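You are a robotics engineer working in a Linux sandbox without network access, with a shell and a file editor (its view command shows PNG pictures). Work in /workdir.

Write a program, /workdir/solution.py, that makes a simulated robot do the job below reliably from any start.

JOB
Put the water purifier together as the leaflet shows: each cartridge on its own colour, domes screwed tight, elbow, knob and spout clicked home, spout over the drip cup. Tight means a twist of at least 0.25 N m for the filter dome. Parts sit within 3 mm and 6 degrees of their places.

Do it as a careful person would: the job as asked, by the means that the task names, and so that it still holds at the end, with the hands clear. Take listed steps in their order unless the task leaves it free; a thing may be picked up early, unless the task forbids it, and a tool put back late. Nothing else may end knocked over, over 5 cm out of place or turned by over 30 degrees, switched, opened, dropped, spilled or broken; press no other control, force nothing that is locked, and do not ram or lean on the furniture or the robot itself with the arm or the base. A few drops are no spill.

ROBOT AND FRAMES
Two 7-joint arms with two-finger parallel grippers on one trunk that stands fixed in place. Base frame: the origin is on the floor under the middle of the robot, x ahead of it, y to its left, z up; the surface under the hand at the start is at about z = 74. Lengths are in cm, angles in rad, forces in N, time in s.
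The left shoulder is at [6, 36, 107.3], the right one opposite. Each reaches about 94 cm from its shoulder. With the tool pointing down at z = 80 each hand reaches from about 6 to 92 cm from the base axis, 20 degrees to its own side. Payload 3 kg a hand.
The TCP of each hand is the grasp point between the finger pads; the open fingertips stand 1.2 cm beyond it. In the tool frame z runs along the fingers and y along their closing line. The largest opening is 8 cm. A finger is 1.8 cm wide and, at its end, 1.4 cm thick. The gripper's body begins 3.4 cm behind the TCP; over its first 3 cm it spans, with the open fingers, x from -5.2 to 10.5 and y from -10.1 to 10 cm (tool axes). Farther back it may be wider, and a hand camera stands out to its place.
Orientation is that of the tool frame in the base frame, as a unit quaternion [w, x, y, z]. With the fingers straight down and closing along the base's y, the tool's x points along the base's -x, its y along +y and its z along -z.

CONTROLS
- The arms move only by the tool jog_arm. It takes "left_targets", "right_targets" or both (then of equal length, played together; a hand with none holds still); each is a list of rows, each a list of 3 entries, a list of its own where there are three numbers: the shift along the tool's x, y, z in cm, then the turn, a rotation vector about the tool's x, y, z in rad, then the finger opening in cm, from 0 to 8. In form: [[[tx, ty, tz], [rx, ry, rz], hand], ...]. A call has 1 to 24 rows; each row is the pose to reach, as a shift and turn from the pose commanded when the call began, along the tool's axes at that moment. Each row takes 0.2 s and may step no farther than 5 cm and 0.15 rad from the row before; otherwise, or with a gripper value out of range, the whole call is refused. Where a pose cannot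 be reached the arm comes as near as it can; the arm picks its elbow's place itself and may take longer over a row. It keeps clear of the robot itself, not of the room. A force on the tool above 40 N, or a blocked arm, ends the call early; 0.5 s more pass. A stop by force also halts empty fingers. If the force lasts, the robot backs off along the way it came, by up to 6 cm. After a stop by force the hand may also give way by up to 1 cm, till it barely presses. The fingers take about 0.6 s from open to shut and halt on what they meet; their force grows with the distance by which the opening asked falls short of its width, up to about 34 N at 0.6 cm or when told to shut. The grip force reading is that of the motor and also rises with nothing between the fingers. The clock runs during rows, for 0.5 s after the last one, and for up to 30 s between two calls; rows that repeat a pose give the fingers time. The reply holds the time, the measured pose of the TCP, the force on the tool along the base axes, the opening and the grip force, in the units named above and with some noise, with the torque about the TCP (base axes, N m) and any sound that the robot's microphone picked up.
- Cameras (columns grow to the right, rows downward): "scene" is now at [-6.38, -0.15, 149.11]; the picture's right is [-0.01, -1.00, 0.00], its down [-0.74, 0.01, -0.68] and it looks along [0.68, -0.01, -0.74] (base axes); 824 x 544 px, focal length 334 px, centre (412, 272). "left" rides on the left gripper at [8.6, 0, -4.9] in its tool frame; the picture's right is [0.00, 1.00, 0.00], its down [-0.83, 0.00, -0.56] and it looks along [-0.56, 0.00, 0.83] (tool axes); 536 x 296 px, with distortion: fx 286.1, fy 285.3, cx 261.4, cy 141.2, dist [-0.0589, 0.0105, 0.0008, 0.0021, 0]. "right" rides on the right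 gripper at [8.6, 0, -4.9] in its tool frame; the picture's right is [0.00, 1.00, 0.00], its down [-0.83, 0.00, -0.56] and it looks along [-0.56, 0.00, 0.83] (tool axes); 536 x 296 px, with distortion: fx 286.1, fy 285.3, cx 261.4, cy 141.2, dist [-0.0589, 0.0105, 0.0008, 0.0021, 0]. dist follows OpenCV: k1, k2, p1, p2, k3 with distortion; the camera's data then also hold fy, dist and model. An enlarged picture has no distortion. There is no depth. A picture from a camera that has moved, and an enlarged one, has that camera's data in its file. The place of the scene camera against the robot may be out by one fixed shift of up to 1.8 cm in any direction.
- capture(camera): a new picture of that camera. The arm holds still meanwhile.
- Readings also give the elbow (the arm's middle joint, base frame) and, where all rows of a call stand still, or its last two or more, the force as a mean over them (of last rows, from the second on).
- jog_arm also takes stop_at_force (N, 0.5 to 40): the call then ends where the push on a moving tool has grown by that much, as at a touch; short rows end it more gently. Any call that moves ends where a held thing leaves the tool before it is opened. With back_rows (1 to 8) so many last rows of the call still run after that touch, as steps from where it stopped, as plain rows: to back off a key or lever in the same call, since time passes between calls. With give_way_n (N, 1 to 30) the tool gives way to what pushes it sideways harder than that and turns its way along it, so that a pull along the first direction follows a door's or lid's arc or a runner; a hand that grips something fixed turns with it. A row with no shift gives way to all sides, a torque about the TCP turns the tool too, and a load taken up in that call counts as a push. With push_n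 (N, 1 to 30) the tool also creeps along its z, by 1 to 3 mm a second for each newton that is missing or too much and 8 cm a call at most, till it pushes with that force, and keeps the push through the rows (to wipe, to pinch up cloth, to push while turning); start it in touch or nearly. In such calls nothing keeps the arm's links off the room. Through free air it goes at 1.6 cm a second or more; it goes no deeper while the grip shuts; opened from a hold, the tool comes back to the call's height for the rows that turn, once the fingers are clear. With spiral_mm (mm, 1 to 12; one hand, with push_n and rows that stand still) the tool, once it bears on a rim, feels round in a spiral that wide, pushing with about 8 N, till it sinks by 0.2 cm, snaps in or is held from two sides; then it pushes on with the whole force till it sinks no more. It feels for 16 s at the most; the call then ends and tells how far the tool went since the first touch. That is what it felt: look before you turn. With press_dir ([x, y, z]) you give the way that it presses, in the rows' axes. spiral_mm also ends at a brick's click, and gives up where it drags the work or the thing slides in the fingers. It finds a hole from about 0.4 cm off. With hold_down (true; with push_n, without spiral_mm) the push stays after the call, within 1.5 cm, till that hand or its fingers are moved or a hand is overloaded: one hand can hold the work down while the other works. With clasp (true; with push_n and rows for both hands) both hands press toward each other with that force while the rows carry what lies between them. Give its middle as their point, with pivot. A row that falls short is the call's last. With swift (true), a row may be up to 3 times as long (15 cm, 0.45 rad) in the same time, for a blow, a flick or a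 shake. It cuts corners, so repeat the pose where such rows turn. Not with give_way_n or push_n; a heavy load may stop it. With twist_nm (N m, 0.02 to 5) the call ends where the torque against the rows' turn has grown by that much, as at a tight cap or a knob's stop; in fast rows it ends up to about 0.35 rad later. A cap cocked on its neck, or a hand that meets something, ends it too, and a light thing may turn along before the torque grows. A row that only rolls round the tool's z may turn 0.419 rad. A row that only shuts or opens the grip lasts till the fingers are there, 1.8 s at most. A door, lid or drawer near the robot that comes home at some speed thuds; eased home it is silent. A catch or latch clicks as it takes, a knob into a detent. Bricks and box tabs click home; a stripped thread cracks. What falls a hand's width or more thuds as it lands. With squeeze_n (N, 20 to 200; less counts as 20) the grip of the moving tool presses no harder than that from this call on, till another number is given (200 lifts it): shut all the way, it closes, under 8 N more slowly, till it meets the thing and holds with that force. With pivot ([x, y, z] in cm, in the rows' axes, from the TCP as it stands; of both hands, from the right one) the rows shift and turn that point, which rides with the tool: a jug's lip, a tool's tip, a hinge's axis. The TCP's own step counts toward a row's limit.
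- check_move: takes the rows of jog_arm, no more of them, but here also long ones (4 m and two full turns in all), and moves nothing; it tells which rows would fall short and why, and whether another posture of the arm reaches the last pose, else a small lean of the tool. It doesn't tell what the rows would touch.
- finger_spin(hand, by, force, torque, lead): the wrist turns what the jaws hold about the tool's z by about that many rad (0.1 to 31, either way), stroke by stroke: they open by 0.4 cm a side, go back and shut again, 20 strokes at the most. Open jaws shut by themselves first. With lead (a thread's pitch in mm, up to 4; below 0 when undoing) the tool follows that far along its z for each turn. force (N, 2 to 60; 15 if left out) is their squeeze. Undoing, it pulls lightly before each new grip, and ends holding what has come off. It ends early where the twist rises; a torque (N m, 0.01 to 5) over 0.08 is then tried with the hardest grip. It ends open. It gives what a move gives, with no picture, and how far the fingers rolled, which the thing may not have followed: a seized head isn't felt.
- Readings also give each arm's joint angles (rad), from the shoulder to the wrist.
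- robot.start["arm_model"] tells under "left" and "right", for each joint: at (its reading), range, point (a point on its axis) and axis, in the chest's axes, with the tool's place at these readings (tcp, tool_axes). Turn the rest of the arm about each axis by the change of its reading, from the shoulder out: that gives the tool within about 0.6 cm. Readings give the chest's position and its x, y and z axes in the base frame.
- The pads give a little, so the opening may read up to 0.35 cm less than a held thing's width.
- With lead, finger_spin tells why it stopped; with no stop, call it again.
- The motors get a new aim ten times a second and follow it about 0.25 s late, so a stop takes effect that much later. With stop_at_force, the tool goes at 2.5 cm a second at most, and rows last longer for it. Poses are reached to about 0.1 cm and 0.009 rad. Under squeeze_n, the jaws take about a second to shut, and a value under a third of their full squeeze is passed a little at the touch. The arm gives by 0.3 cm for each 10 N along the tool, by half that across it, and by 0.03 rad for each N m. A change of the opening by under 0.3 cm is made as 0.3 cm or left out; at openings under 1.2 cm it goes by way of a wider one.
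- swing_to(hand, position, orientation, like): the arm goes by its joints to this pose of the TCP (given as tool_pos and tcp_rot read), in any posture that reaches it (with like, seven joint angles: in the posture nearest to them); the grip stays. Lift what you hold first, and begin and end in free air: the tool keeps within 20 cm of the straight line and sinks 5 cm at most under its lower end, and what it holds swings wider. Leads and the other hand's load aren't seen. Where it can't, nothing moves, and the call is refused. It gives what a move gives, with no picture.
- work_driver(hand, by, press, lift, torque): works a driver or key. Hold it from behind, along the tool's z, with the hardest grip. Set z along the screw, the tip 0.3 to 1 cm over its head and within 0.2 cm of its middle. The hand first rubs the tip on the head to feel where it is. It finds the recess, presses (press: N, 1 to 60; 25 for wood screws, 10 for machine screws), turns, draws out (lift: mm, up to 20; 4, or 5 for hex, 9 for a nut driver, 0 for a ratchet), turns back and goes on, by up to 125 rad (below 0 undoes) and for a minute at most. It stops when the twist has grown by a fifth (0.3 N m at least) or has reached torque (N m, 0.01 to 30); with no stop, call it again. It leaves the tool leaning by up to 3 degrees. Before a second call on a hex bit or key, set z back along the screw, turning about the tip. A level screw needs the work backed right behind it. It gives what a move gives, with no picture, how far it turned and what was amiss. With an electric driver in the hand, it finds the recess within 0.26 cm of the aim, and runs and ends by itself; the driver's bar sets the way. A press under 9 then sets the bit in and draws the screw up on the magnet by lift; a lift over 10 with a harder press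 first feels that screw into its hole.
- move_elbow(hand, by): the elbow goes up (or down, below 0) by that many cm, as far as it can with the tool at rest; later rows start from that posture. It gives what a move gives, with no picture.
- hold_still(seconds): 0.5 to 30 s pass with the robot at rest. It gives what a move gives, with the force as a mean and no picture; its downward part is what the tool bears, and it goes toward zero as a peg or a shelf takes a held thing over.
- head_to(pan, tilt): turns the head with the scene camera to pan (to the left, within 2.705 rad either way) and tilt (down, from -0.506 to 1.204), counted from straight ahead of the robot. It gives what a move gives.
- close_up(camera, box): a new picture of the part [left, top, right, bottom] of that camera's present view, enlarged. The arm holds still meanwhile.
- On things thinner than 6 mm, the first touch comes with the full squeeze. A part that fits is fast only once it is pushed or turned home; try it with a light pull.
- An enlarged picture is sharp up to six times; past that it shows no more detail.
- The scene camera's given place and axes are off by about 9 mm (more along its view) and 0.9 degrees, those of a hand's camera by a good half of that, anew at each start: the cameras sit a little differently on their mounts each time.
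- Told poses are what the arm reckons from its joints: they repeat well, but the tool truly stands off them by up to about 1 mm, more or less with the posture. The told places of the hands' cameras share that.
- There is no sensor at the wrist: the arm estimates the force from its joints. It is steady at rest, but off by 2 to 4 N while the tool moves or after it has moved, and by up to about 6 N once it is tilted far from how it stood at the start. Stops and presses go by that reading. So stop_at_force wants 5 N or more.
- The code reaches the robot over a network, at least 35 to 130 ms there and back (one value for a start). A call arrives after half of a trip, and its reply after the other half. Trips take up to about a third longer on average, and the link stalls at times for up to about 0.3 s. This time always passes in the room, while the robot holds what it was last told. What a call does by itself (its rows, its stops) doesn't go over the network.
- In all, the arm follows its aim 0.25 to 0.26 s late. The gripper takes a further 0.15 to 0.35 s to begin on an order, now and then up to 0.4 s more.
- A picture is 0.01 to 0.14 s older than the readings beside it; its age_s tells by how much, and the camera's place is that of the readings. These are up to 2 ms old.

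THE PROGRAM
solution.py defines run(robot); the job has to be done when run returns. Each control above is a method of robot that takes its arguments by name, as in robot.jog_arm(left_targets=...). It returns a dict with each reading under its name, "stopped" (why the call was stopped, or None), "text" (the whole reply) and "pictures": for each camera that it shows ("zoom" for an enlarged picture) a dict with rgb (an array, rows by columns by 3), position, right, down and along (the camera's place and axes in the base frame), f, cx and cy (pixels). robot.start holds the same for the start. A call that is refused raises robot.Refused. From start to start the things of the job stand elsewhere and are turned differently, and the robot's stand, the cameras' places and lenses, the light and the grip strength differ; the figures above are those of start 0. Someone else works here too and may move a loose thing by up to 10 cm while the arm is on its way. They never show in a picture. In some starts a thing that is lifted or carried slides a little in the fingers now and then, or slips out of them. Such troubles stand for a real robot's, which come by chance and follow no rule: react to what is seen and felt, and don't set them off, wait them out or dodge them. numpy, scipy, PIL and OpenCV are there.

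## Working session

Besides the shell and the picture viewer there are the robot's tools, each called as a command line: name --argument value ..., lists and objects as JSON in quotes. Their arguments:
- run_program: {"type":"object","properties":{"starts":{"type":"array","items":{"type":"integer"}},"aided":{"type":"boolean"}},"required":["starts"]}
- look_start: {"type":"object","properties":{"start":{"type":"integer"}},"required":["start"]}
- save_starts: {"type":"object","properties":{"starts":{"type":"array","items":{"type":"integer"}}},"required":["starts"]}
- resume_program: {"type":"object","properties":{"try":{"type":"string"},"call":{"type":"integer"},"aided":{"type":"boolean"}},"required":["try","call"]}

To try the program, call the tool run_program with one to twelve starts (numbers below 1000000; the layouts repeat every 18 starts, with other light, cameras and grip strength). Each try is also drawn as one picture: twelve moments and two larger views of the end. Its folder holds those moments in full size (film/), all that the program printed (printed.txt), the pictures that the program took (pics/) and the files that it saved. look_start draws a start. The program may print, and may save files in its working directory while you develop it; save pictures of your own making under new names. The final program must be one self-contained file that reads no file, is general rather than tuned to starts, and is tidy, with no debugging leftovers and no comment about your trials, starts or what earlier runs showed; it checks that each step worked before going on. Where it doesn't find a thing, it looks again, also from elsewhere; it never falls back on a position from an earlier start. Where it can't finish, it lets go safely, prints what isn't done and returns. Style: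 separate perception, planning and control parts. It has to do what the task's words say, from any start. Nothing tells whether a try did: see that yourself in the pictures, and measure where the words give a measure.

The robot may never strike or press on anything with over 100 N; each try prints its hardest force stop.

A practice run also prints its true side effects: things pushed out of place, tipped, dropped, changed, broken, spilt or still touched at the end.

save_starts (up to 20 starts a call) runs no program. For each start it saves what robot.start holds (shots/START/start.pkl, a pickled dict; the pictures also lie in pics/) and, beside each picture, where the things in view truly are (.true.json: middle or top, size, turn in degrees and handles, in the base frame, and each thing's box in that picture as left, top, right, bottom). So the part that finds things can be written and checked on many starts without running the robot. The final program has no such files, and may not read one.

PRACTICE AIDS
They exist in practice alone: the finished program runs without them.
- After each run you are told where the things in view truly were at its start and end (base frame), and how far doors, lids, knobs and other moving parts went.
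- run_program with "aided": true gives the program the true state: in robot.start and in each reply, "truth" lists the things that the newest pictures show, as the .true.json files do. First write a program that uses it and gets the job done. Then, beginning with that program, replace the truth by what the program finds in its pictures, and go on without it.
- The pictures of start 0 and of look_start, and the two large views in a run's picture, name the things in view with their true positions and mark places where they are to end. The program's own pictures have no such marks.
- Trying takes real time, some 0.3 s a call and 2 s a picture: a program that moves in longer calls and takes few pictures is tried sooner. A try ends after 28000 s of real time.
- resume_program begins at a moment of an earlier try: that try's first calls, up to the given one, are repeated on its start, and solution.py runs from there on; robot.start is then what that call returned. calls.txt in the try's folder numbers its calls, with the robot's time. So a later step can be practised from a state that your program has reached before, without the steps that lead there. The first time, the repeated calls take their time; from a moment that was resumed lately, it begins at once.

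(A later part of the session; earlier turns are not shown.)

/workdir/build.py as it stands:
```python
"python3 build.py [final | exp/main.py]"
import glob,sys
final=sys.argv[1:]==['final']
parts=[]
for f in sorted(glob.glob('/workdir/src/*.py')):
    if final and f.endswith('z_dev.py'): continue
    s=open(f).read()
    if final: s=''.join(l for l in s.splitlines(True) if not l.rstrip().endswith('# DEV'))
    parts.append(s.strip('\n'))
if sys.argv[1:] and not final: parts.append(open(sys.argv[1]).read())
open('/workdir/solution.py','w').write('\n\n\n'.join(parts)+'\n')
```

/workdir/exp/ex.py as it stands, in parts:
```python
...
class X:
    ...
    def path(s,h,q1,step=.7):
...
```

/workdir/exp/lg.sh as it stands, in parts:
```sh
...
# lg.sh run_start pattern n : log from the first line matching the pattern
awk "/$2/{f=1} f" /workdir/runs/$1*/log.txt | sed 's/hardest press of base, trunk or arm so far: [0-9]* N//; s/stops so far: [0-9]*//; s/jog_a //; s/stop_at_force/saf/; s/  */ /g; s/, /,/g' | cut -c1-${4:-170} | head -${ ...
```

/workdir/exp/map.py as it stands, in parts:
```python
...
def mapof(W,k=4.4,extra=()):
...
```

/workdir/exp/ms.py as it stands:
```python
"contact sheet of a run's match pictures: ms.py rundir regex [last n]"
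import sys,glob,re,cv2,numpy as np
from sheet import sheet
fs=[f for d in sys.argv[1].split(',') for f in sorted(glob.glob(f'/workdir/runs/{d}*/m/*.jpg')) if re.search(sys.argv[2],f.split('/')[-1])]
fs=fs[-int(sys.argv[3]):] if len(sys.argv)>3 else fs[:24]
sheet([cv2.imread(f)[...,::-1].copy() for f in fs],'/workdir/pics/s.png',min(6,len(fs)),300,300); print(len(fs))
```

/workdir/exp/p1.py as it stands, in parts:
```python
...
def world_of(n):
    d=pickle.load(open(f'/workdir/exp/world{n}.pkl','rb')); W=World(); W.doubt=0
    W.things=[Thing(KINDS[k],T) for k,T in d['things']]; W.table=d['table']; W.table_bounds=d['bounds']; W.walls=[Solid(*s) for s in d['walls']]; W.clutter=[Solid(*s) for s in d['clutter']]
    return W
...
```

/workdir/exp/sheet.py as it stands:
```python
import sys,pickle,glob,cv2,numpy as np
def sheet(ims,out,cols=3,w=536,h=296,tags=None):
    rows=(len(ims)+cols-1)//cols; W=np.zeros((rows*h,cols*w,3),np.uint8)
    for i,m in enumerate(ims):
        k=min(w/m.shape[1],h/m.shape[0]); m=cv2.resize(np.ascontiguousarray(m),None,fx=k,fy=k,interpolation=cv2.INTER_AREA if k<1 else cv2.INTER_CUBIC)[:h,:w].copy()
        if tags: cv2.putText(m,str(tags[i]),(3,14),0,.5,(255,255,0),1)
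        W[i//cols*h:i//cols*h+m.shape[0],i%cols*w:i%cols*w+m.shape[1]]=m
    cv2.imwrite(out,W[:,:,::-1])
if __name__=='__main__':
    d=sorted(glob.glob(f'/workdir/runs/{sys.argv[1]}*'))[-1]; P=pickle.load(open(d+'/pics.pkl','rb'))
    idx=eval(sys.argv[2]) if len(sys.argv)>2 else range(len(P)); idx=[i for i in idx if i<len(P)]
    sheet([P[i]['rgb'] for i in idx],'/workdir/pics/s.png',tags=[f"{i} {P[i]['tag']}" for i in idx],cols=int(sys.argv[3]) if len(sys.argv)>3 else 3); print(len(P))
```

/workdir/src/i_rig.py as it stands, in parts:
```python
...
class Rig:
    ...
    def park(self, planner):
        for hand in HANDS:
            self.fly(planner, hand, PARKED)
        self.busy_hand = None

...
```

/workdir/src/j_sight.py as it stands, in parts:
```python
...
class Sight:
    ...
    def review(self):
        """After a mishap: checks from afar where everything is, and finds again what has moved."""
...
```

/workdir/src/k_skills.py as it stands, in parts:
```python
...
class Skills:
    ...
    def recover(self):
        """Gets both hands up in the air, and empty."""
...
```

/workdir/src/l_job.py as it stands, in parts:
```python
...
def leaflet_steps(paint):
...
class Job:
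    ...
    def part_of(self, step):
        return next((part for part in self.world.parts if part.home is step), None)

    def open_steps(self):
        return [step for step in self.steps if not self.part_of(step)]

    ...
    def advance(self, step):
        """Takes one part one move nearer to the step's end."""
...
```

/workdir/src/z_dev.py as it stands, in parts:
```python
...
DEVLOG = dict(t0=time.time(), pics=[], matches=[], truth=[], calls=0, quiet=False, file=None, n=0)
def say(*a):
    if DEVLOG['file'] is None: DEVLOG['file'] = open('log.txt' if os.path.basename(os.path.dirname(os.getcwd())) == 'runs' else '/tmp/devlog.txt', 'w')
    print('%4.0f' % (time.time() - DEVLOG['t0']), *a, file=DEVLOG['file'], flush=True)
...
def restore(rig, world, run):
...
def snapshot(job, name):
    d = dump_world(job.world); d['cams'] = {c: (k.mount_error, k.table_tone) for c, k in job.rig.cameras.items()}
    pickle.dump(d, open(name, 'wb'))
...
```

```bash
cd /workdir/exp; export OMP_NUM_THREADS=1 OPENBLAS_NUM_THREADS=1; (time python3 p1.py "range(0,9)" > /tmp/pa.txt 2>&1 &) ; time python3 p1.py "range(9,18)" > /tmp/pb.txt 2>&1; sleep 20; cat /tmp/pa.txt /tmp/pb.txt; python3 map.py "[0,1,2,3,4,5]"
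```

```text
0 8s topper:FAIL(picks 0 ends 84 at [ 60. -24.  75.] tilt 43) r dome:5r0Tl0 r dome:6r30Tr0 knob:FAIL(picks 0 ends 48 at [ 70. -46.  75.] tilt 1)  elbow:FAIL(picks 0 ends 10 at [63. 11. 75.] tilt 90) spout:14l44Hl44Hr0
1 8s g ring:7l0Tr0 topper:none r dome:9r30Tr0 r dome:12r0Tr30Tr0 r dome:FAIL(picks 0 ends 23 at [ 49. -68.  77.] tilt 91)  elbow:FAIL(picks 0 ends 6 at [60.  3. 75.] tilt 91) p grid:none spout:9l43Hr0
2 12s topper:FAIL(picks 0 ends 109 at [ 41. -41.  75.] tilt 128) r dome:7r30Tr0 r dome:11r47Tr0 r dome:12r0Tr30Tr0 knob:FAIL(picks 0 ends 48 at [ 45. -25.  75.] tilt 20)  elbow:10r51Hr0 spout:8l44Hr0
3 11s r dome:12r14Tl30Tl0 r dome:14r0Tl30Tr0  elbow:FAIL(picks 0 ends 5 at [70. -9. 75.] tilt 90) spout:FAIL(picks 0 ends 4 at [68. 20. 76.] tilt 89)
4 10s r dome:FAIL(picks 0 ends 24 at [ 79. -47.  77.] tilt 91) r dome:FAIL(picks 0 ends 24 at [ 58. -60.  77.] tilt 91) r dome:12r0Tl30Tr0  elbow:11r25Hr0 spout:13l25Tl53Hr0
5 12s r dome:8r33Tr0 r dome:11r0Tr45Tr0  elbow:16r5Tl52Hl0 spout:FAIL(picks 0 ends 2 at [64. 12. 75.] tilt 100)
6 10s r dome:12r3Tr45Tr0  elbow:12l25Hr0 spout:10l44Hr0
7 11s r dome:6r45Tr0 r dome:7r33Tr0 r dome:13r15Tr30Tr0  elbow:FAIL(picks 0 ends 6 at [ 72. -21.  75.] tilt 90) spout:FAIL(picks 0 ends 2 at [71.  7. 75.] tilt 85)
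8 11s topper:FAIL(picks 0 ends 69 at [ 73. -29.  75.] tilt 1) r dome:5l20Tl0 r dome:7r19Tl0 r dome:FAIL(picks 0 ends 0 at [ 82. -29.  77.] tilt 90)  elbow:11l25Hl0 ip cup:FAIL(picks 0 ends 45 at [ 90. -15.  75.] tilt 1) spout:12l1Tl53Hr0
9 8s topper:FAIL(picks 0 ends 165 at [ 80. -35.  75.] tilt 43) r dome:9r30Tr0 r dome:8r30Tr0 r dome:FAIL(picks 0 ends 23 at [ 91. -24.  77.] tilt 91)  elbow:FAIL(picks 0 ends 10 at [81. -6. 75.] tilt 90) spout:8l44Hl0
10 12s r dome:8r30Tr0 r dome:13r0Tl30Tr0 r dome:15r46Tl30Tr45Tr0 knob:9r44Tr0  elbow:FAIL(picks 0 ends 8 at [68. 14. 75.] tilt 90) spout:10l44Hr0
11 5s topper:FAIL(picks 0 ends 96 at [ 75. -55.  75.] tilt 1) r dome:FAIL(picks 0 ends 24 at [ 91. -52.  77.] tilt 91)  elbow:FAIL(picks 0 ends 10 at [76. 12. 75.] tilt 91) spout:9l45Hr0
12 12s topper:FAIL(picks 0 ends 182 at [ 76. -36.  75.] tilt 1) r dome:FAIL(picks 2 ends 48 at [ 83. -25.  77.] tilt 91) r dome:12r0Tr30Tr0 knob:FAIL(picks 0 ends 48 at [ 66. -41.  75.] tilt 2)  elbow:17r5Tr52Hr0 spout:8r53Hr0
13 14s g ring:8l0Tr0 r dome:14r0Tr30Tr0 r dome:13r0Tr30Tr0  elbow:17r4Tr52Hr0 p grid:6r12 spout:9r53Hr0
14 21s topper:13r15Tr45Tr22 r dome:8r33Tr0 r dome:12r0Tr30Tr0 r dome:11r0Tr45Tr0  elbow:11l52Hl0 ip cup:9r45Tr12 spout:13l39Tl44Hr0
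15 6s topper:none r dome:8r33Tr0 r dome:FAIL(picks 0 ends 23 at [ 54. -62.  77.] tilt 91)  elbow:FAIL(picks 0 ends 10 at [75.  5. 75.] tilt 91) spout:9l34Hr0
16 9s r dome:11r0Tl30Tl0 r dome:FAIL(picks 0 ends 24 at [ 90. -42.  77.] tilt 91) r dome:12r0Tr30Tr0  elbow:FAIL(picks 0 ends 10 at [63.  1. 75.] tilt 90) spout:8l43Hr0
17 11s tridge:6l20Tr0 r dome:FAIL(picks 0 ends 24 at [ 72. -44.  77.] tilt 91) r dome:13r14Tr45Tr0 r dome:14r15Tr45Tr0  elbow:17r5Tl25Hr0 spout:FAIL(picks 0 ends 2 at [69.  8. 76.] tilt 101)
real	1m32.617s
user	1m31.425s
sys	0m0.526s

real	1m38.297s
user	1m37.487s
sys	0m0.332s
```

View /workdir/pics/s.png

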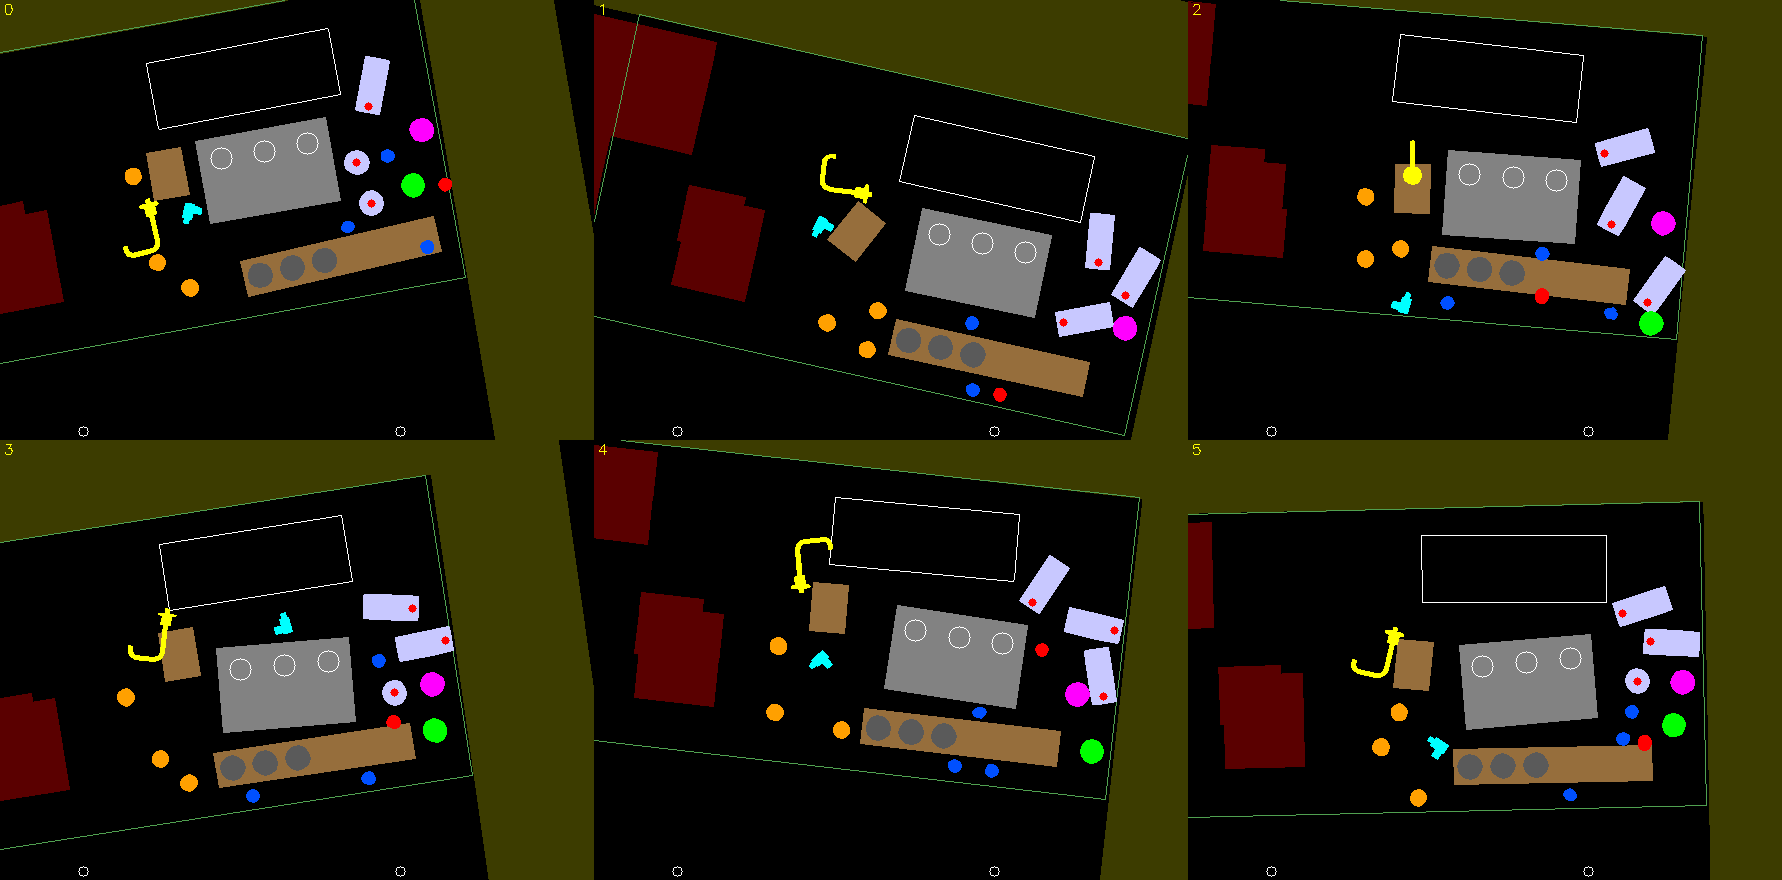

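```bash
cd /workdir; grep -h "finge" runs/026_start*/log.txt | cut -c1-420; grep -h -A3 "finge" runs/026_start42/log.txt | grep -v finge | cut -c1-200 | head; cat runs/026_start42/calls.txt | head -5; cat runs/026_start42/calls.txt | wc -l; ls runs/026_start42; grep -n "finger_spin" runs/026_start42/calls.txt | cut -c1-200
```

```text
 860     finge r  {'by': 24.0, 'force': 20.0, 'torque': 0.4, 'lead': 3.0} [65.9, -17.24, 88.55] F [0.1, -0.4, 1.3] w 6.8 fingers rolled: 18.85 strokes: 7
 951     finge r  {'by': 24.0, 'force': 20.0, 'torque': 0.4, 'lead': 3.0} [65.88, -17.35, 88.45] F [0.6, -0.6, 1.2] w 6.67 fingers rolled: 3.63 strokes: 4 stopped: the twist at the wrist rose to the torque asked for
1209     finge r  {'by': 24.0, 'force': 20.0, 'torque': 0.4, 'lead': 3.0} [66.43, -27.21, 88.82] F [0.9, -1.2, 0.5] w 6.77 fingers rolled: 18.675 strokes: 7
1320     finge r  {'by': 24.0, 'force': 20.0, 'torque': 0.4, 'lead': 3.0} [66.42, -27.23, 88.72] F [1.0, -1.8, 0.8] w 6.86 fingers rolled: 3.334 strokes: 4 stopped: the twist at the wrist rose to the torque asked for
1002     finge r  {'by': 24.0, 'force': 20.0, 'torque': 0.4, 'lead': 3.0} [64.96, -13.64, 88.61] F [1.6, 0.5, 0.9] w 6.79 fingers rolled: 18.85 strokes: 7
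1101     finge r  {'by': 24.0, 'force': 20.0, 'torque': 0.4, 'lead': 3.0} [64.85, -13.62, 88.46] F [-0.7, 0.9, 0.8] w 6.78 fingers rolled: 3.316 strokes: 4 stopped: the twist at the wrist rose to the torque asked for
1444     finge r  {'by': 24.0, 'force': 20.0, 'torque': 0.4, 'lead': 3.0} [64.64, -23.61, 88.47] F [2.2, 1.0, 0.2] w 6.7 fingers rolled: 19.024 strokes: 7
1606     finge r  {'by': 24.0, 'force': 20.0, 'torque': 0.4, 'lead': 3.0} [65.0, -23.88, 88.46] F [1.3, 1.3, 0.5] w 6.71 fingers rolled: 4.241 strokes: 6 stopped: the twist at the wrist rose to the torque asked for
 951 home True left -1.19
 952     jog_a r 2  [65.88, -17.35, 88.45] F [0.5, -0.5, 1.2] w 7.39 
 954     jog_a r 3  [65.87, -17.36, 89.94] F [-0.9, -2.5, 2.1] w 7.39 
--
1320 home False left -0.96
1322     jog_a r 2  [66.42, -27.23, 88.72] F [1.0, -1.8, 0.9] w 7.46 
1322     jog_a r 3  [66.39, -27.22, 90.22] F [-0.3, -0.9, 1.2] w 7.46 
1 0.1 s capture
2 5.4 s jog_arm
3 7.0 s swing_to
4 9.4 s swing_to
5 10.5 s swing_to
379
calls.txt
end.pkl
film
film.png
log.txt
m
pics
printed.txt
solution.py
v
world.pkl
344:344 498.3 s finger_spin
345:345 533.8 s finger_spin
375:375 634.5 s finger_spin
376:376 669.3 s finger_spin
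```

```bash
cd /workdir/exp; export OMP_NUM_THREADS=1 OPENBLAS_NUM_THREADS=1; python3 - <<'E'
from map import *
ns=list(range(6,18)); sheet([mapof(world_of(n),3.6)[:330] for n in ns],'/workdir/pics/s.png',4,486,330,tags=ns)
E
```

```text
(no output)
```

View /workdir/pics/s.png

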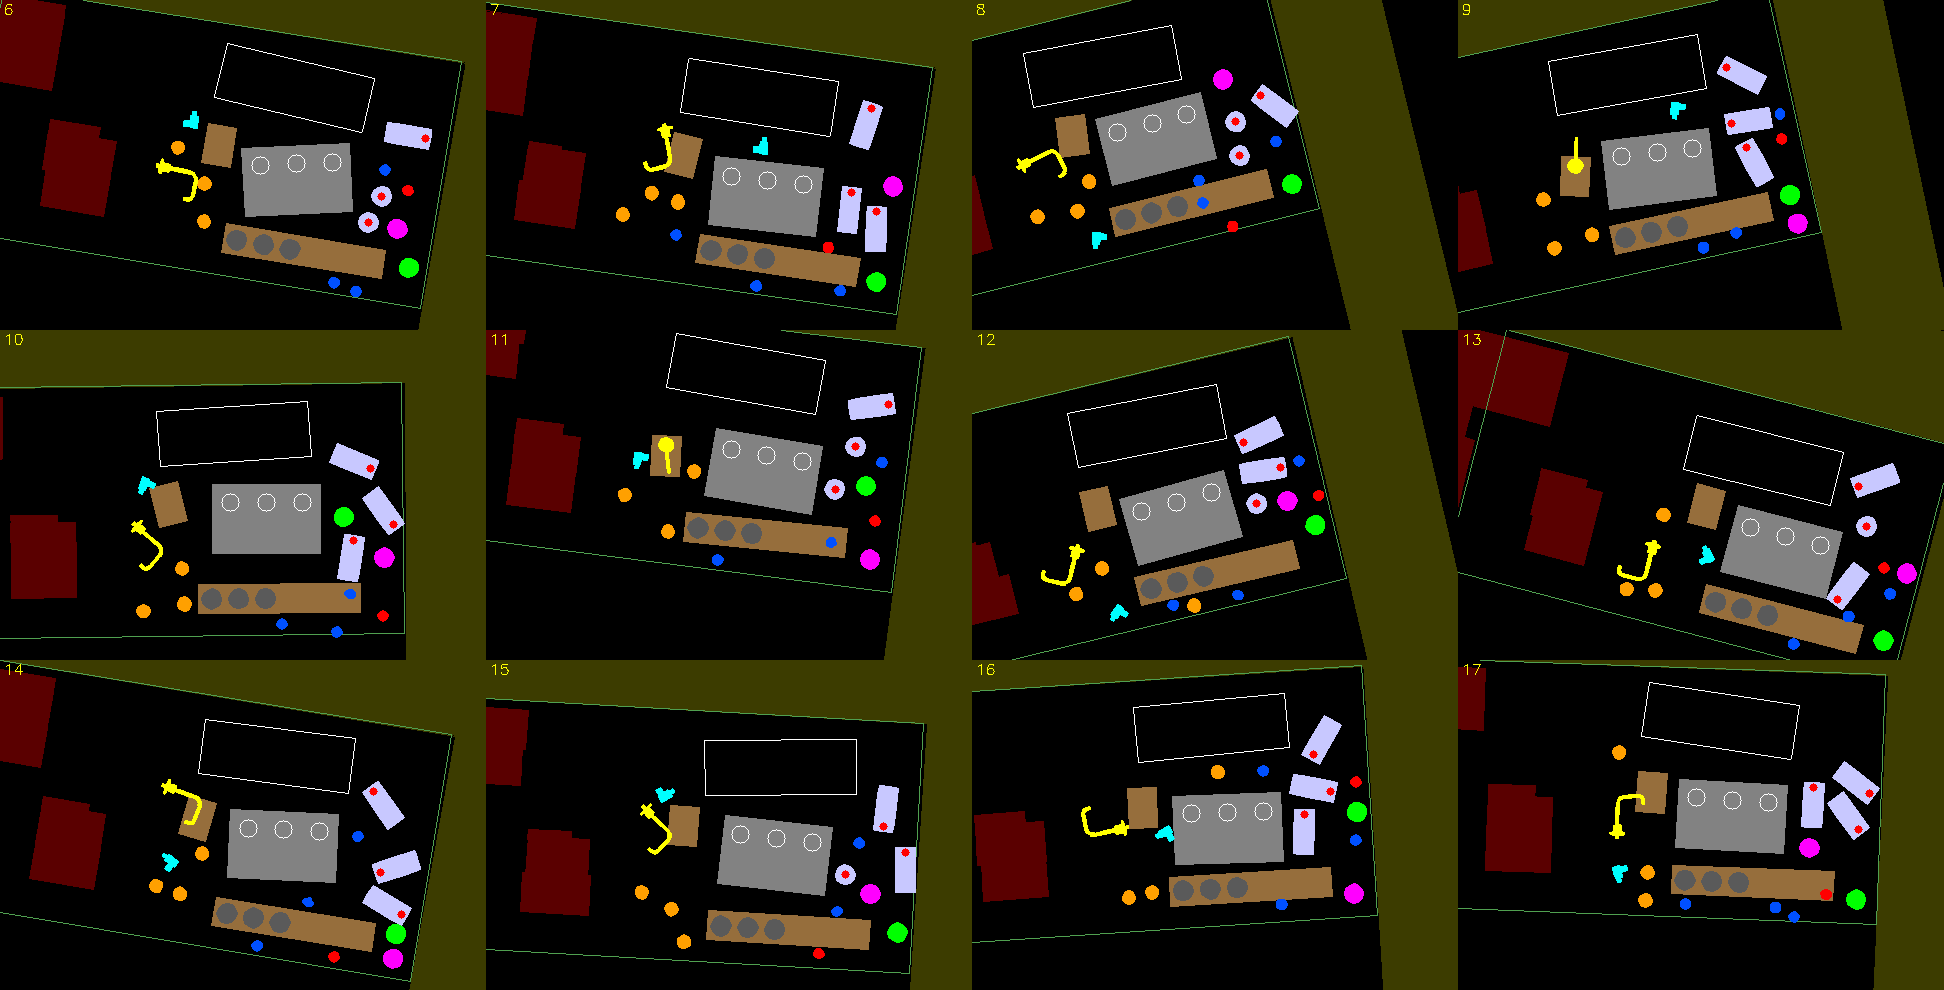

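```bash
cd /workdir; for r in 026_start42 026_start50; do awk '/home True/{f=1} f&&/glance/{print; f=0}' runs/$r/log.txt | cut -c1-150; echo; done; grep -n SETBACK runs/026*/log.txt; awk '/SETBACK/{f=1} f&&/glance/{print}' runs/026_start50/log.txt | head -24 | cut -c1-140
```

```text
 216 glance #53 sealing ring 0.59 sh0.65 sn0.85 e9909999 [66.05, -17.36, 77.02] tilt 2 moved [0.03, 0.01, -0.04, 0.87, -1.75, 0.0]
 255 glance #63 sealing ring 0.49 sh0.65 sn0.88 e9909994 [66.54, -27.42, 77.02] tilt 2 moved [0.05, -0.08, -0.04, 1.61, -1.35, -0.01]
 294 glance #73 sealing ring 0.59 sh0.65 sn0.87 e9909999 [67.07, -37.37, 77.03] tilt 2 moved [0.09, -0.04, -0.03, 1.48, -1.15, -0.0]
 336 glance #83 white cartridge 0.55 sh1.00 sn0.85 e7798977 [66.01, -17.38, 82.92] tilt 0 moved [0.04, -0.07, 0.07, 0.19, -0.19, 0.0]
 378 glance #93 black cartridge 0.69 sh1.00 sn0.89 e8898798 [66.51, -27.37, 82.82] tilt 1 moved [0.01, -0.05, -0.03, 0.8, -0.81, 0.0]
 424 glance #103 orange cartridge 0.78 sh1.00 sn0.84 e8898999 [67.0, -37.32, 82.86] tilt 1 moved [-0.01, -0.0, 0.01, 0.89, -0.87, 0.0]
 484 glance #113 stopper 0.81 sh1.00 sn1.00 e9999999 [65.92, -17.39, 87.32] tilt 0 moved [-0.05, -0.03, -0.09, 0.18, -0.19, -0.05]
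 560 glance #123 stopper 0.86 sh1.00 sn0.91 e9998999 [66.38, -27.3, 87.49] tilt 1 moved [-0.09, 0.01, 0.08, 0.65, 0.09, 0.03]
 626 glance #133 stopper 0.75 sh1.00 sn0.89 e9999989 [67.01, -37.26, 87.37] tilt 1 moved [0.03, 0.01, -0.04, -0.83, -0.31, 0.04]
 955 glance #145 filter dome 0.37 sh0.82 sn0.76 e8467957 [65.94, -17.22, 83.46] tilt 0 moved [-0.04, 0.1, -0.04, -0.18, -0.11, -0.0]

 194 glance #49 sealing ring 0.62 sh0.65 sn0.87 e9999999 [65.11, -13.67, 77.1] tilt 3 moved [-0.04, 0.07, 0.04, 2.18, -1.3, 0.0]
 235 glance #59 sealing ring 0.54 sh0.68 sn0.85 e9909996 [64.75, -23.68, 77.08] tilt 3 moved [-0.01, -0.01, 0.02, 2.49, -1.07, -0.01]
 280 glance #69 sealing ring 0.61 sh0.65 sn0.84 e9999999 [64.25, -33.56, 77.08] tilt 3 moved [-0.16, 0.04, 0.02, 2.62, -0.45, 0.0]
 336 glance #79 white cartridge 0.52 sh1.00 sn0.85 e6797787 [64.96, -13.7, 82.98] tilt 0 moved [-0.05, -0.06, 0.13, 0.21, -0.05, -0.0]
 387 glance #89 black cartridge 0.68 sh1.00 sn0.86 e8698898 [64.62, -23.66, 82.92] tilt 1 moved [-0.03, -0.0, 0.07, 1.06, -0.43, 0.0]
 447 glance #99 orange cartridge 0.71 sh1.00 sn0.80 e7798999 [64.39, -33.67, 82.91] tilt 1 moved [0.06, -0.04, 0.06, 0.92, -0.36, 0.0]
 505 glance #109 stopper 0.74 sh1.00 sn0.86 e9968989 [64.95, -13.69, 87.4] tilt 0 moved [-0.03, -0.04, -0.01, 0.02, -0.01, 0.01]
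 572 glance #119 stopper 0.86 sh1.00 sn0.68 e9999999 [64.62, -23.66, 87.44] tilt 0 moved [-0.01, -0.05, 0.03, -0.16, -0.31, -0.05]
 739 glance #145 stopper 0.56 sh0.97 sn0.91 e8979969 [64.29, -33.65, 87.4] tilt 0 moved [-0.06, 0.03, -0.01, -0.26, 0.03, -0.0]
1106 glance #165 filter dome 0.45 sh0.84 sn0.76 e7457987 [64.9, -13.57, 83.52] tilt 0 moved [-0.11, 0.07, 0.01, -0.11, 0.17, 0.0]
1611 glance #193 filter dome 0.44 sh0.84 sn0.75 e7667976 [64.54, -23.72, 83.53] tilt 0 moved [-0.06, -0.17, 0.03, 0.12, -0.25, -0.0]

runs/026_start50/log.txt:590:1698 SETBACK the filter dome cannot be put down as it is held
runs/026_start50/log.txt:593:1701 SETBACK there is no place for the filter dome
runs/026_start50/log.txt:596:1703 SETBACK there is no place for the filter dome
```

```bash
cd /workdir; sed -n 570,597p runs/026_start50/log.txt | sed 's/hardest press of base, trunk or arm so far: [0-9]* N//; s/stops so far: [0-9]*//; s/jog_a //; s/  */ /g' | cut -c1-170; grep -h "in hand" runs/026*/log.txt | awk '{print $5,$6,$7,$(NF-5),$(NF-4),$(NF-3),$(NF-2),$(NF-1),$NF}' | awk 'NR%3==1' | head -40
```

```text
1660 r 6 {'stop_at_force': 8.0} [38.12, 10.35, 76.84] F [0.5, -1.0, 2.1] w 5.56 
1660 left -0.09 [-0.02 0.04]
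1660 home False left -0.09
1662 r 2 [38.11, 10.35, 76.84] F [0.9, -0.8, 1.1] w 7.56 
1663 r 3 [38.14, 10.34, 78.35] F [-0.3, 0.6, 2.3] w 7.56 
1666 r 7 [38.19, 10.24, 94.67] F [0.1, 0.5, 0.0] w 7.56 
1669 r 7 [41.26, 7.3, 94.59] F [0.8, 2.4, 2.2] w 7.56 
1673 r 13 [35.52, 17.23, 94.58] F [0.2, -0.4, 0.0] w 7.56 
1674 inspect #203 filter dome 0.52 sh1.00 sn0.72 e6566698 [41.7, 6.83, 76.76] tilt 91 
1675 watch 204 filter dome 0.68
1675 PLAN filter dome 5.8 right grip 7 [41.7 6.8 74. ]
1679 r 13 [45.01, 3.47, 95.07] F [1.3, 1.4, -1.2] w 7.56 
1680 glance #205 filter dome 0.35 sh0.57 sn0.69 e6409795 [41.77, 6.81, 76.76] tilt 91 moved [0.07, -0.02, -0.0, -0.12, -0.11, -0.1]
1683 r 12 [44.98, 3.53, 79.69] F [2.3, -0.3, 0.1] w 7.56 
1684 glance #206 filter dome 0.40 sh1.00 sn0.94 e8788947 [41.71, 6.79, 76.74] tilt 91 moved [0.01, -0.04, -0.02, -0.04, -0.03, -0.31]
1687 r 8 {'stop_at_force': 8.0} [45.0, 3.51, 76.67] F [0.9, 0.8, 1.8] w 7.56 
1690 r 2 {'squeeze_n': 200} [45.01, 3.51, 76.67] F [1.0, 0.8, 1.8] w 5.27 
1693 r 3 [45.03, 3.47, 78.19] F [1.5, 1.0, -1.7] w 5.27 
1697 r 8 [44.95, 3.49, 96.01] F [1.3, 1.5, -1.4] w 5.27 
1697 in hand #207 filter dome 0.17 sh0.59 sn0.89 e7605726 [-3.51, -0.0, 2.2] tilt 123 moved [0.56, -0.0, -0.15, -0.33, 2.54, -0.19]
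1698 SETBACK the filter dome cannot be put down as it is held
1699 r 1 [44.95, 3.49, 96.25] F [1.6, 1.3, -2.0] w 5.27 
1700 r 1 [44.96, 3.49, 96.25] F [1.6, 1.3, -2.0] w 5.27 
1701 SETBACK there is no place for the filter dome
1702 r 1 [44.96, 3.49, 96.24] F [1.6, 1.3, -2.0] w 5.27 
1703 r 1 [44.96, 3.49, 96.24] F [1.6, 1.3, -2.0] w 5.27 
1703 SETBACK there is no place for the filter dome
1705 l 1 [36.5, 36.04, 158.16] F [0.1, 0.8, -0.3] w 8.0 
sealing ring 0.54 [0.05, -0.03, 0.18, -0.37, 1.28, 0.01]
sealing ring 0.65 [-0.01, 0.0, 0.01, -0.43, 0.02, 0.01]
white cartridge 0.50 [0.02, 0.01, 0.01, -0.28, -0.39, -0.0]
black cartridge 0.43 [-0.06, -0.01, 0.02, -0.04, 0.02, -0.0]
stopper 0.54 sh0.55 [-0.03, -0.01, -0.0, -0.03, -0.27, -0.02]
stopper 0.57 sh0.60 [-0.0, 0.01, 0.02, 0.12, 0.92, 0.04]
filter dome 0.37 [0.03, -0.01, -0.03, -0.2, 0.23, 0.0]
filter dome 0.35 [0.0, -0.01, -0.01, -0.15, 0.13, 0.0]
sealing ring 0.59 [-0.03, -0.02, 0.03, -0.5, 1.37, 0.01]
sealing ring 0.62 [-0.01, 0.02, -0.02, -0.35, -0.28, 0.0]
white cartridge 0.54 [0.02, 0.0, -0.05, 0.17, -0.46, 0.0]
black cartridge 0.47 [0.0, 0.01, 0.0, -0.12, -0.01, -0.0]
stopper 0.25 sh0.64 [-0.07, -0.01, 0.01, -0.08, 0.49, 0.0]
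stopper 0.45 sh0.59 [-0.03, -0.02, 0.0, -0.04, 1.36, -0.01]
stopper 0.72 sh0.80 [0.01, 0.04, -0.05, -0.05, 0.5, 0.36]
stopper 0.37 sh0.79 [-0.02, -0.04, 0.03, -0.42, 0.17, 0.16]
filter dome 0.39 [-0.07, -0.01, -0.05, 0.3, 0.15, -0.0]
filter dome 0.32 [0.1, -0.0, -0.02, 0.0, 0.4, 0.09]
filter dome 0.39 [0.05, 0.01, 0.02, 0.11, -0.87, -0.19]
filter dome 0.31 [0.03, -0.0, -0.01, 0.03, 0.07, 0.0]
filter dome 0.17 [0.56, -0.0, -0.15, -0.33, 2.54, -0.19]
```

```bash
cd /workdir; cat > exp/main_last.py <<'E'
def run(robot):
    job = Job(robot); DEVLOG['job'] = job
    start = os.path.basename(os.getcwd()).split('_')[1]
    restore(job.rig, job.world, '026_' + start); job.rig.park(job.planner)
    job.steps = leaflet_steps(job.world.paint)
    for step in job.steps[12:]:
        for k in range(5):
            if job.part_of(step): break
            try:
                job.advance(step)
            except Setback as e:
                say('SETBACK', e); print('setback', e)
                try: job.skills.recover(); job.sight.review()
                except Setback as e: say('SETBACK2', e); print('setback2', e)
            except Exception as e:
                import traceback; say(traceback.format_exc()); print('EXC', repr(e)); break
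    job.rig.park(job.planner); snapshot(job, 'end.pkl'); print([s.kind.name for s in job.open_steps()[12:]], time.time() - DEVLOG['t0'])
E
python3 build.py exp/main_last.py
```

```text
(no output)
```

run_program --starts '[42,50]' --aided true

```text
start 42: the program ran to its end; ended at 107 s after 74 calls; force stops 0; side effects: none; picture: runs/027_start42/film.png
truly, at the start (base frame, cm): purifier base middle [61.9, -27.6, 77.1], turned -87.0 degrees; sealing ring middle [45.3, -10.8, 75.7], turned -100.0 degrees; sediment cartridge middle [70.9, 5.5, 78.2], turned -59.0 degrees; cartridge stopper middle [31.0, -43.8, 75.3], turned -32.0 degrees; sealing ring middle [44.0, -18.2, 75.7], turned -100.0 degrees; carbon cartridge middle [60.8, -1.8, 78.2], turned -97.0 degrees; cartridge stopper middle [33.4, -37.8, 75.3], turned 59.0 degrees; sealing ring middle [42.8, -25.6, 75.7], turned -100.0 degrees; mineral cartridge middle [50.4, -1.7, 78.2], turned 36.0 degrees; cartridge stopper middle [64.8, -51.9, 75.3], turned 85.0 degrees; drip cup middle [48.4, -55.3, 74.9], turned 7.0 degrees; drip grid middle [37.6, -58.5, 75.1], turned -99.0 degrees; filter dome middle [50.2, -47.2, 80.2], turned -103.0 degrees; filter dome middle [57.4, -51.0, 80.2], turned -113.0 degrees; filter dome middle [74.3, -58.4, 76.7], turned -10.0 degrees; hose elbow middle [78.8, 2.0, 75.0], turned -92.0 degrees
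truly, at the end (base frame, cm): purifier base middle [61.9, -27.6, 77.1], turned -87.0 degrees; sealing ring middle [45.3, -10.8, 75.7], turned -100.0 degrees; sediment cartridge middle [70.9, 5.5, 78.2], turned -59.0 degrees; cartridge stopper middle [31.0, -43.8, 75.3], turned -32.0 degrees; sealing ring middle [44.0, -18.2, 75.7], turned -100.0 degrees; carbon cartridge middle [60.8, -1.8, 78.2], turned -97.0 degrees; cartridge stopper middle [33.4, -37.8, 75.3], turned 59.0 degrees; sealing ring middle [42.8, -25.6, 75.7], turned -100.0 degrees; mineral cartridge middle [50.4, -1.7, 78.2], turned 36.0 degrees; cartridge stopper middle [64.8, -51.9, 75.3], turned 85.0 degrees; drip cup middle [48.4, -55.3, 74.9], turned 7.0 degrees; drip grid middle [56.8, -31.8, 77.9], turned -12.0 degrees; filter dome middle [50.2, -47.2, 80.2], turned -103.0 degrees; filter dome middle [57.4, -51.0, 80.2], turned -113.0 degrees; filter dome middle [74.3, -58.4, 76.7], turned -10.0 degrees; hose elbow middle [78.8, 2.0, 75.0], turned -92.0 degrees
EXC RuntimeError('no way to take the knob to its place')
EXC RuntimeError('no way to take the hose elbow to its place')
EXC RuntimeError('no way to take the drip cup to its place')
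setback the drip grid has moved
EXC RuntimeError('no way to take the spout to its place')
['knob', 'hose elbow', 'drip cup', 'spout'] 124.66544699668884

start 50: the program ran to its end; ended at 211 s after 136 calls; force stops 0; side effects: none; picture: runs/027_start50/film.png
truly, at the start (base frame, cm): purifier base middle [60.3, -23.7, 77.1], turned -92.0 degrees; sealing ring middle [41.6, -8.2, 75.7], turned -99.0 degrees; sediment cartridge middle [46.9, 4.9, 78.2], turned -107.0 degrees; cartridge stopper middle [44.8, -30.8, 75.2], turned 77.0 degrees; sealing ring middle [40.4, -15.6, 75.7], turned -99.0 degrees; carbon cartridge middle [58.1, -1.2, 78.2], turned -8.0 degrees; cartridge stopper middle [32.6, -16.6, 75.3], turned -4.0 degrees; sealing ring middle [39.2, -23.0, 75.7], turned -99.0 degrees; mineral cartridge middle [49.1, 11.6, 78.2], turned 112.0 degrees; cartridge stopper middle [63.0, -44.4, 75.3], turned -166.0 degrees; drip cup middle [29.1, -54.6, 74.9], turned -14.0 degrees; drip grid middle [36.0, -55.2, 75.1], turned -99.0 degrees; filter dome middle [44.0, -52.7, 76.7], turned -31.0 degrees; filter dome middle [54.7, -55.3, 76.7], turned -161.0 degrees; filter dome middle [71.7, -51.7, 76.7], turned 125.0 degrees; hose elbow middle [56.0, 8.2, 75.0], turned -36.0 degrees
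truly, at the end (base frame, cm): purifier base middle [60.3, -23.7, 77.1], turned -92.0 degrees; sealing ring middle [41.6, -8.2, 75.7], turned -99.0 degrees; sediment cartridge middle [46.9, 4.9, 78.2], turned -107.0 degrees; cartridge stopper middle [44.8, -30.8, 75.2], turned 77.0 degrees; sealing ring middle [40.4, -15.6, 75.7], turned -99.0 degrees; carbon cartridge middle [58.1, -1.2, 78.2], turned -8.0 degrees; cartridge stopper middle [32.6, -16.6, 75.3], turned -4.0 degrees; sealing ring middle [39.2, -23.0, 75.7], turned -99.0 degrees; mineral cartridge middle [49.1, 11.6, 78.2], turned 112.0 degrees; cartridge stopper middle [63.0, -44.4, 75.3], turned -166.0 degrees; drip cup middle [29.1, -54.6, 74.9], turned -14.0 degrees; drip grid middle [36.0, -55.2, 75.1], turned -99.0 degrees; filter dome middle [44.0, -52.7, 76.7], turned -31.0 degrees; filter dome middle [54.7, -55.3, 76.7], turned -161.0 degrees; filter dome middle [71.7, -51.7, 76.7], turned 125.0 degrees; hose elbow middle [56.0, 8.2, 75.0], turned -36.0 degrees
EXC RuntimeError('no way to take the hose elbow to its place')
EXC RuntimeError('no way to take the drip cup to its place')
EXC RuntimeError('no way to take the drip grid to its place')
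['hose elbow', 'drip cup', 'drip grid'] 275.4750406742096
```

```bash
cd /workdir; grep -v "jog_a.*{'squ\|watch\|swing" runs/027_start50/log.txt | grep -n "PLAN\|left\|home\|in hand\|seat\|glance\|inspect\|snap\|stop_at" | sed 's/hardest press of base, trunk or arm so far: [0-9]* N//; s/stops so far: [0-9]*//; s/jog_a //; s/stop_at_force/saf/; s/  */ /g; s/, /,/g' | cut -c1-170 | head -70
```

```text
6: 26 inspect #2 knob 0.67 sh1.00 sn0.74 e9668999 [29.54,-38.05,75.02] tilt 0 
7: 27 PLAN knob 2.2 left grip 1 goal
9: 28 glance #4 knob 0.70 sh1.00 sn0.87 e9569999 [29.54,-38.02,75.07] tilt 1 moved [-0.0,0.02,0.06,0.96,-0.85,-1.61]
11: 31 glance #5 knob 0.66 sh1.00 sn0.95 e9997979 [29.43,-37.97,75.16] tilt 1 moved [-0.12,0.08,0.15,0.77,-1.38,0.03]
12: 33 l 8 {'saf': 8.0} [29.55,-38.04,75.63] F [0.1,-0.6,-1.1] w 4.5 
15: 42 in hand #6 knob 0.71 sh0.88 sn0.78 e9888999 [-0.1,0.05,0.55] tilt 167 moved [0.03,0.05,-0.06,0.07,-0.58,0.02]
18: 50 in hand #8 knob 0.70 sh0.84 sn0.82 e9799999 [-0.04,0.07,0.5] tilt 167 moved [0.06,0.02,-0.04,0.18,-0.25,0.04]
19: 51 seat #9 purifier base 0.35 sh0.45 sn0.93 e7547889 [60.32,-23.69,77.1] tilt 0 moved [-0.0,0.02,0.0,-0.0,0.0,-0.0]
21: 57 l 11 {'saf': 8.0} [55.3,-19.04,78.95] F [-2.1,1.4,7.5] w 2.88 
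22: 57 left 0.28 [-0.01 -0.05]
23: 63 l 13 {'saf': 26.0} [55.27,-19.02,78.72] F [-10.5,11.1,26.8] w 2.87 heard: snap
25: 67 home True left 0.05
29: 72 glance #10 knob 0.46 sh1.00 sn0.55 e8489959 [55.19,-19.01,78.24] tilt 1 moved [-0.03,-0.05,0.06,0.96,0.18,-1.86]
32: 77 inspect #12 hose elbow 0.64 sh1.00 sn0.91 e9987879 [56.04,8.22,74.96] tilt 90 
45: 94 inspect #15 drip cup 0.66 sh1.00 sn0.91 e8888897 [29.16,-54.52,74.92] tilt 0 
57: 105 inspect #18 drip grid 0.77 sh0.99 sn0.92 e9998899 [36.03,-55.04,75.13] tilt 0 
68: 124 inspect #21 spout 0.73 sh1.00 sn0.93 e8899998 [72.77,5.37,76.47] tilt 87 
69: 126 PLAN spout 11.5 left grip 13 [74.8 10.4 76.1]
71: 129 glance #23 spout 0.70 sh1.00 sn0.83 e7899889 [72.77,5.35,76.5] tilt 87 moved [-0.01,-0.02,0.03,0.17,-0.09,0.28]
73: 132 glance #24 spout 0.69 sh1.00 sn0.86 e8899888 [72.71,5.32,76.46] tilt 87 moved [-0.07,-0.05,-0.01,0.33,-0.35,0.23]
74: 136 l 18 {'saf': 8.0} [75.65,4.78,76.67] F [-0.3,0.2,-0.1] w 3.06 
77: 142 in hand #25 spout 0.64 sh0.70 sn0.95 e8999999 [0.28,2.96,0.36] tilt 80 moved [0.06,0.03,0.01,0.47,0.42,-0.01]
81: 152 in hand #27 spout 0.64 sh0.70 sn0.93 e8999999 [0.32,2.98,0.38] tilt 81 moved [0.05,0.02,0.02,0.44,0.71,0.04]
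83: 155 l 6 {'saf': 8.0} [74.74,14.82,75.69] F [0.9,-0.4,2.1] w 0.88 
84: 155 left -0.00 [ 0.03 -0.05]
85: 155 home False left -0.00
91: 168 inspect #29 spout 0.76 sh1.00 sn0.88 e9899989 [77.72,15.11,75.37] tilt 99 
92: 169 PLAN spout 6.6 left grip 2 [64.4 1.1 76.2]
94: 173 glance #31 spout 0.55 sh0.79 sn0.85 e9999089 [77.75,15.17,75.39] tilt 99 moved [0.03,0.06,0.02,0.02,-0.12,-0.44]
96: 175 glance #32 spout 0.66 sh0.81 sn0.88 e8799989 [77.67,15.15,75.42] tilt 98 moved [-0.05,0.04,0.05,0.19,-0.11,0.04]
97: 179 l 18 {'saf': 8.0} [74.73,14.87,75.65] F [-1.2,0.8,0.2] w 3.08 
100: 185 in hand #33 spout 0.50 sh0.55 sn0.93 e9099999 [-0.33,-2.89,0.1] tilt 125 moved [0.07,0.04,0.01,-0.06,0.11,-0.05]
104: 197 in hand #35 spout 0.45 sh0.55 sn0.96 e9097897 [-0.31,-2.86,0.12] tilt 125 moved [0.01,0.03,0.02,0.09,-0.07,-0.1]
105: 197 seat #36 block 0.49 sh0.81 sn0.72 e9897769 [67.64,0.34,75.09] tilt 0 moved [0.03,0.12,-0.0,-0.0,-0.0,-0.01]
107: 201 l 12 {'saf': 8.0} [64.53,1.53,82.09] F [-2.0,1.7,-0.9] w 0.92 stopped in row 8 (left hand): the force on the tool changed by as much as was asked; the commanded 
108: 201 left 1.22 [ 0.05 -0.01]
110: 203 in hand #37 spout 0.46 sh0.55 sn0.94 e9088997 [-0.34,-2.85,0.15] tilt 125 moved [-0.03,0.01,0.03,0.31,0.18,-0.25]
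111: 203 seat #38 block 0.51 sh0.89 sn0.74 e9676679 [67.61,0.22,75.09] tilt 0 moved [-0.03,-0.12,0.0,-0.0,0.0,-0.0]
113: 207 l 12 {'saf': 8.0} [64.46,1.5,80.9] F [-0.2,0.3,1.0] w 0.92 
114: 207 left 0.02 [-0. 0.04]
115: 207 home False left 0.02
122: 228 inspect #40 spout 0.71 sh1.00 sn0.90 e8998898 [61.6,2.67,81.06] tilt 0 
123: 229 PLAN spout 1.1 right grip 0 goal
125: 232 glance #42 spout 0.74 sh1.00 sn0.90 e9878999 [61.58,2.69,81.04] tilt 0 moved [-0.02,0.02,-0.02,0.19,0.32,-0.13]
127: 234 glance #43 spout 0.76 sh0.97 sn0.92 e9889999 [61.61,2.67,81.09] tilt 0 moved [0.02,0.0,0.02,-0.02,0.02,0.07]
128: 235 r 8 {'saf': 8.0} [63.96,1.49,85.5] F [1.4,-0.1,1.4] w 2.95 
131: 242 in hand #44 spout 0.61 sh0.78 sn0.86 e8969998 [-2.65,-0.0,4.4] tilt 180 moved [-0.03,-0.0,-0.02,-0.17,-0.18,-0.15]
134: 252 in hand #46 spout 0.58 sh0.81 sn0.92 e8968896 [-2.64,-0.0,4.42] tilt 179 moved [0.01,0.0,0.02,0.24,-1.08,0.05]
135: 252 seat #47 purifier base 0.31 sh0.41 sn0.81 e5308889 [60.38,-23.48,77.1] tilt 0 moved [0.07,0.21,0.0,-0.0,-0.0,0.05]
137: 259 r 12 {'saf': 8.0} [54.65,-34.34,87.66] F [1.5,0.2,3.7] w 1.0 
138: 259 left 0.11 [0.03 0.03]
139: 267 r 13 {'saf': 26.0} [54.61,-34.56,87.45] F [0.4,-1.4,1.3] w 1.0 heard: snap stopped in row 13 (right hand): the force on the tool changed by as much as was asked;
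140: 267 home True left -0.10
144: 272 glance #48 spout 0.71 sh1.00 sn0.90 e9979996 [54.73,-31.91,83.05] tilt 0 moved [-0.0,-0.08,-0.02,0.05,0.08,0.11]
```

```bash
cd /workdir/exp; python3 ms.py 027_start50 "." 30
```

```text
30
```

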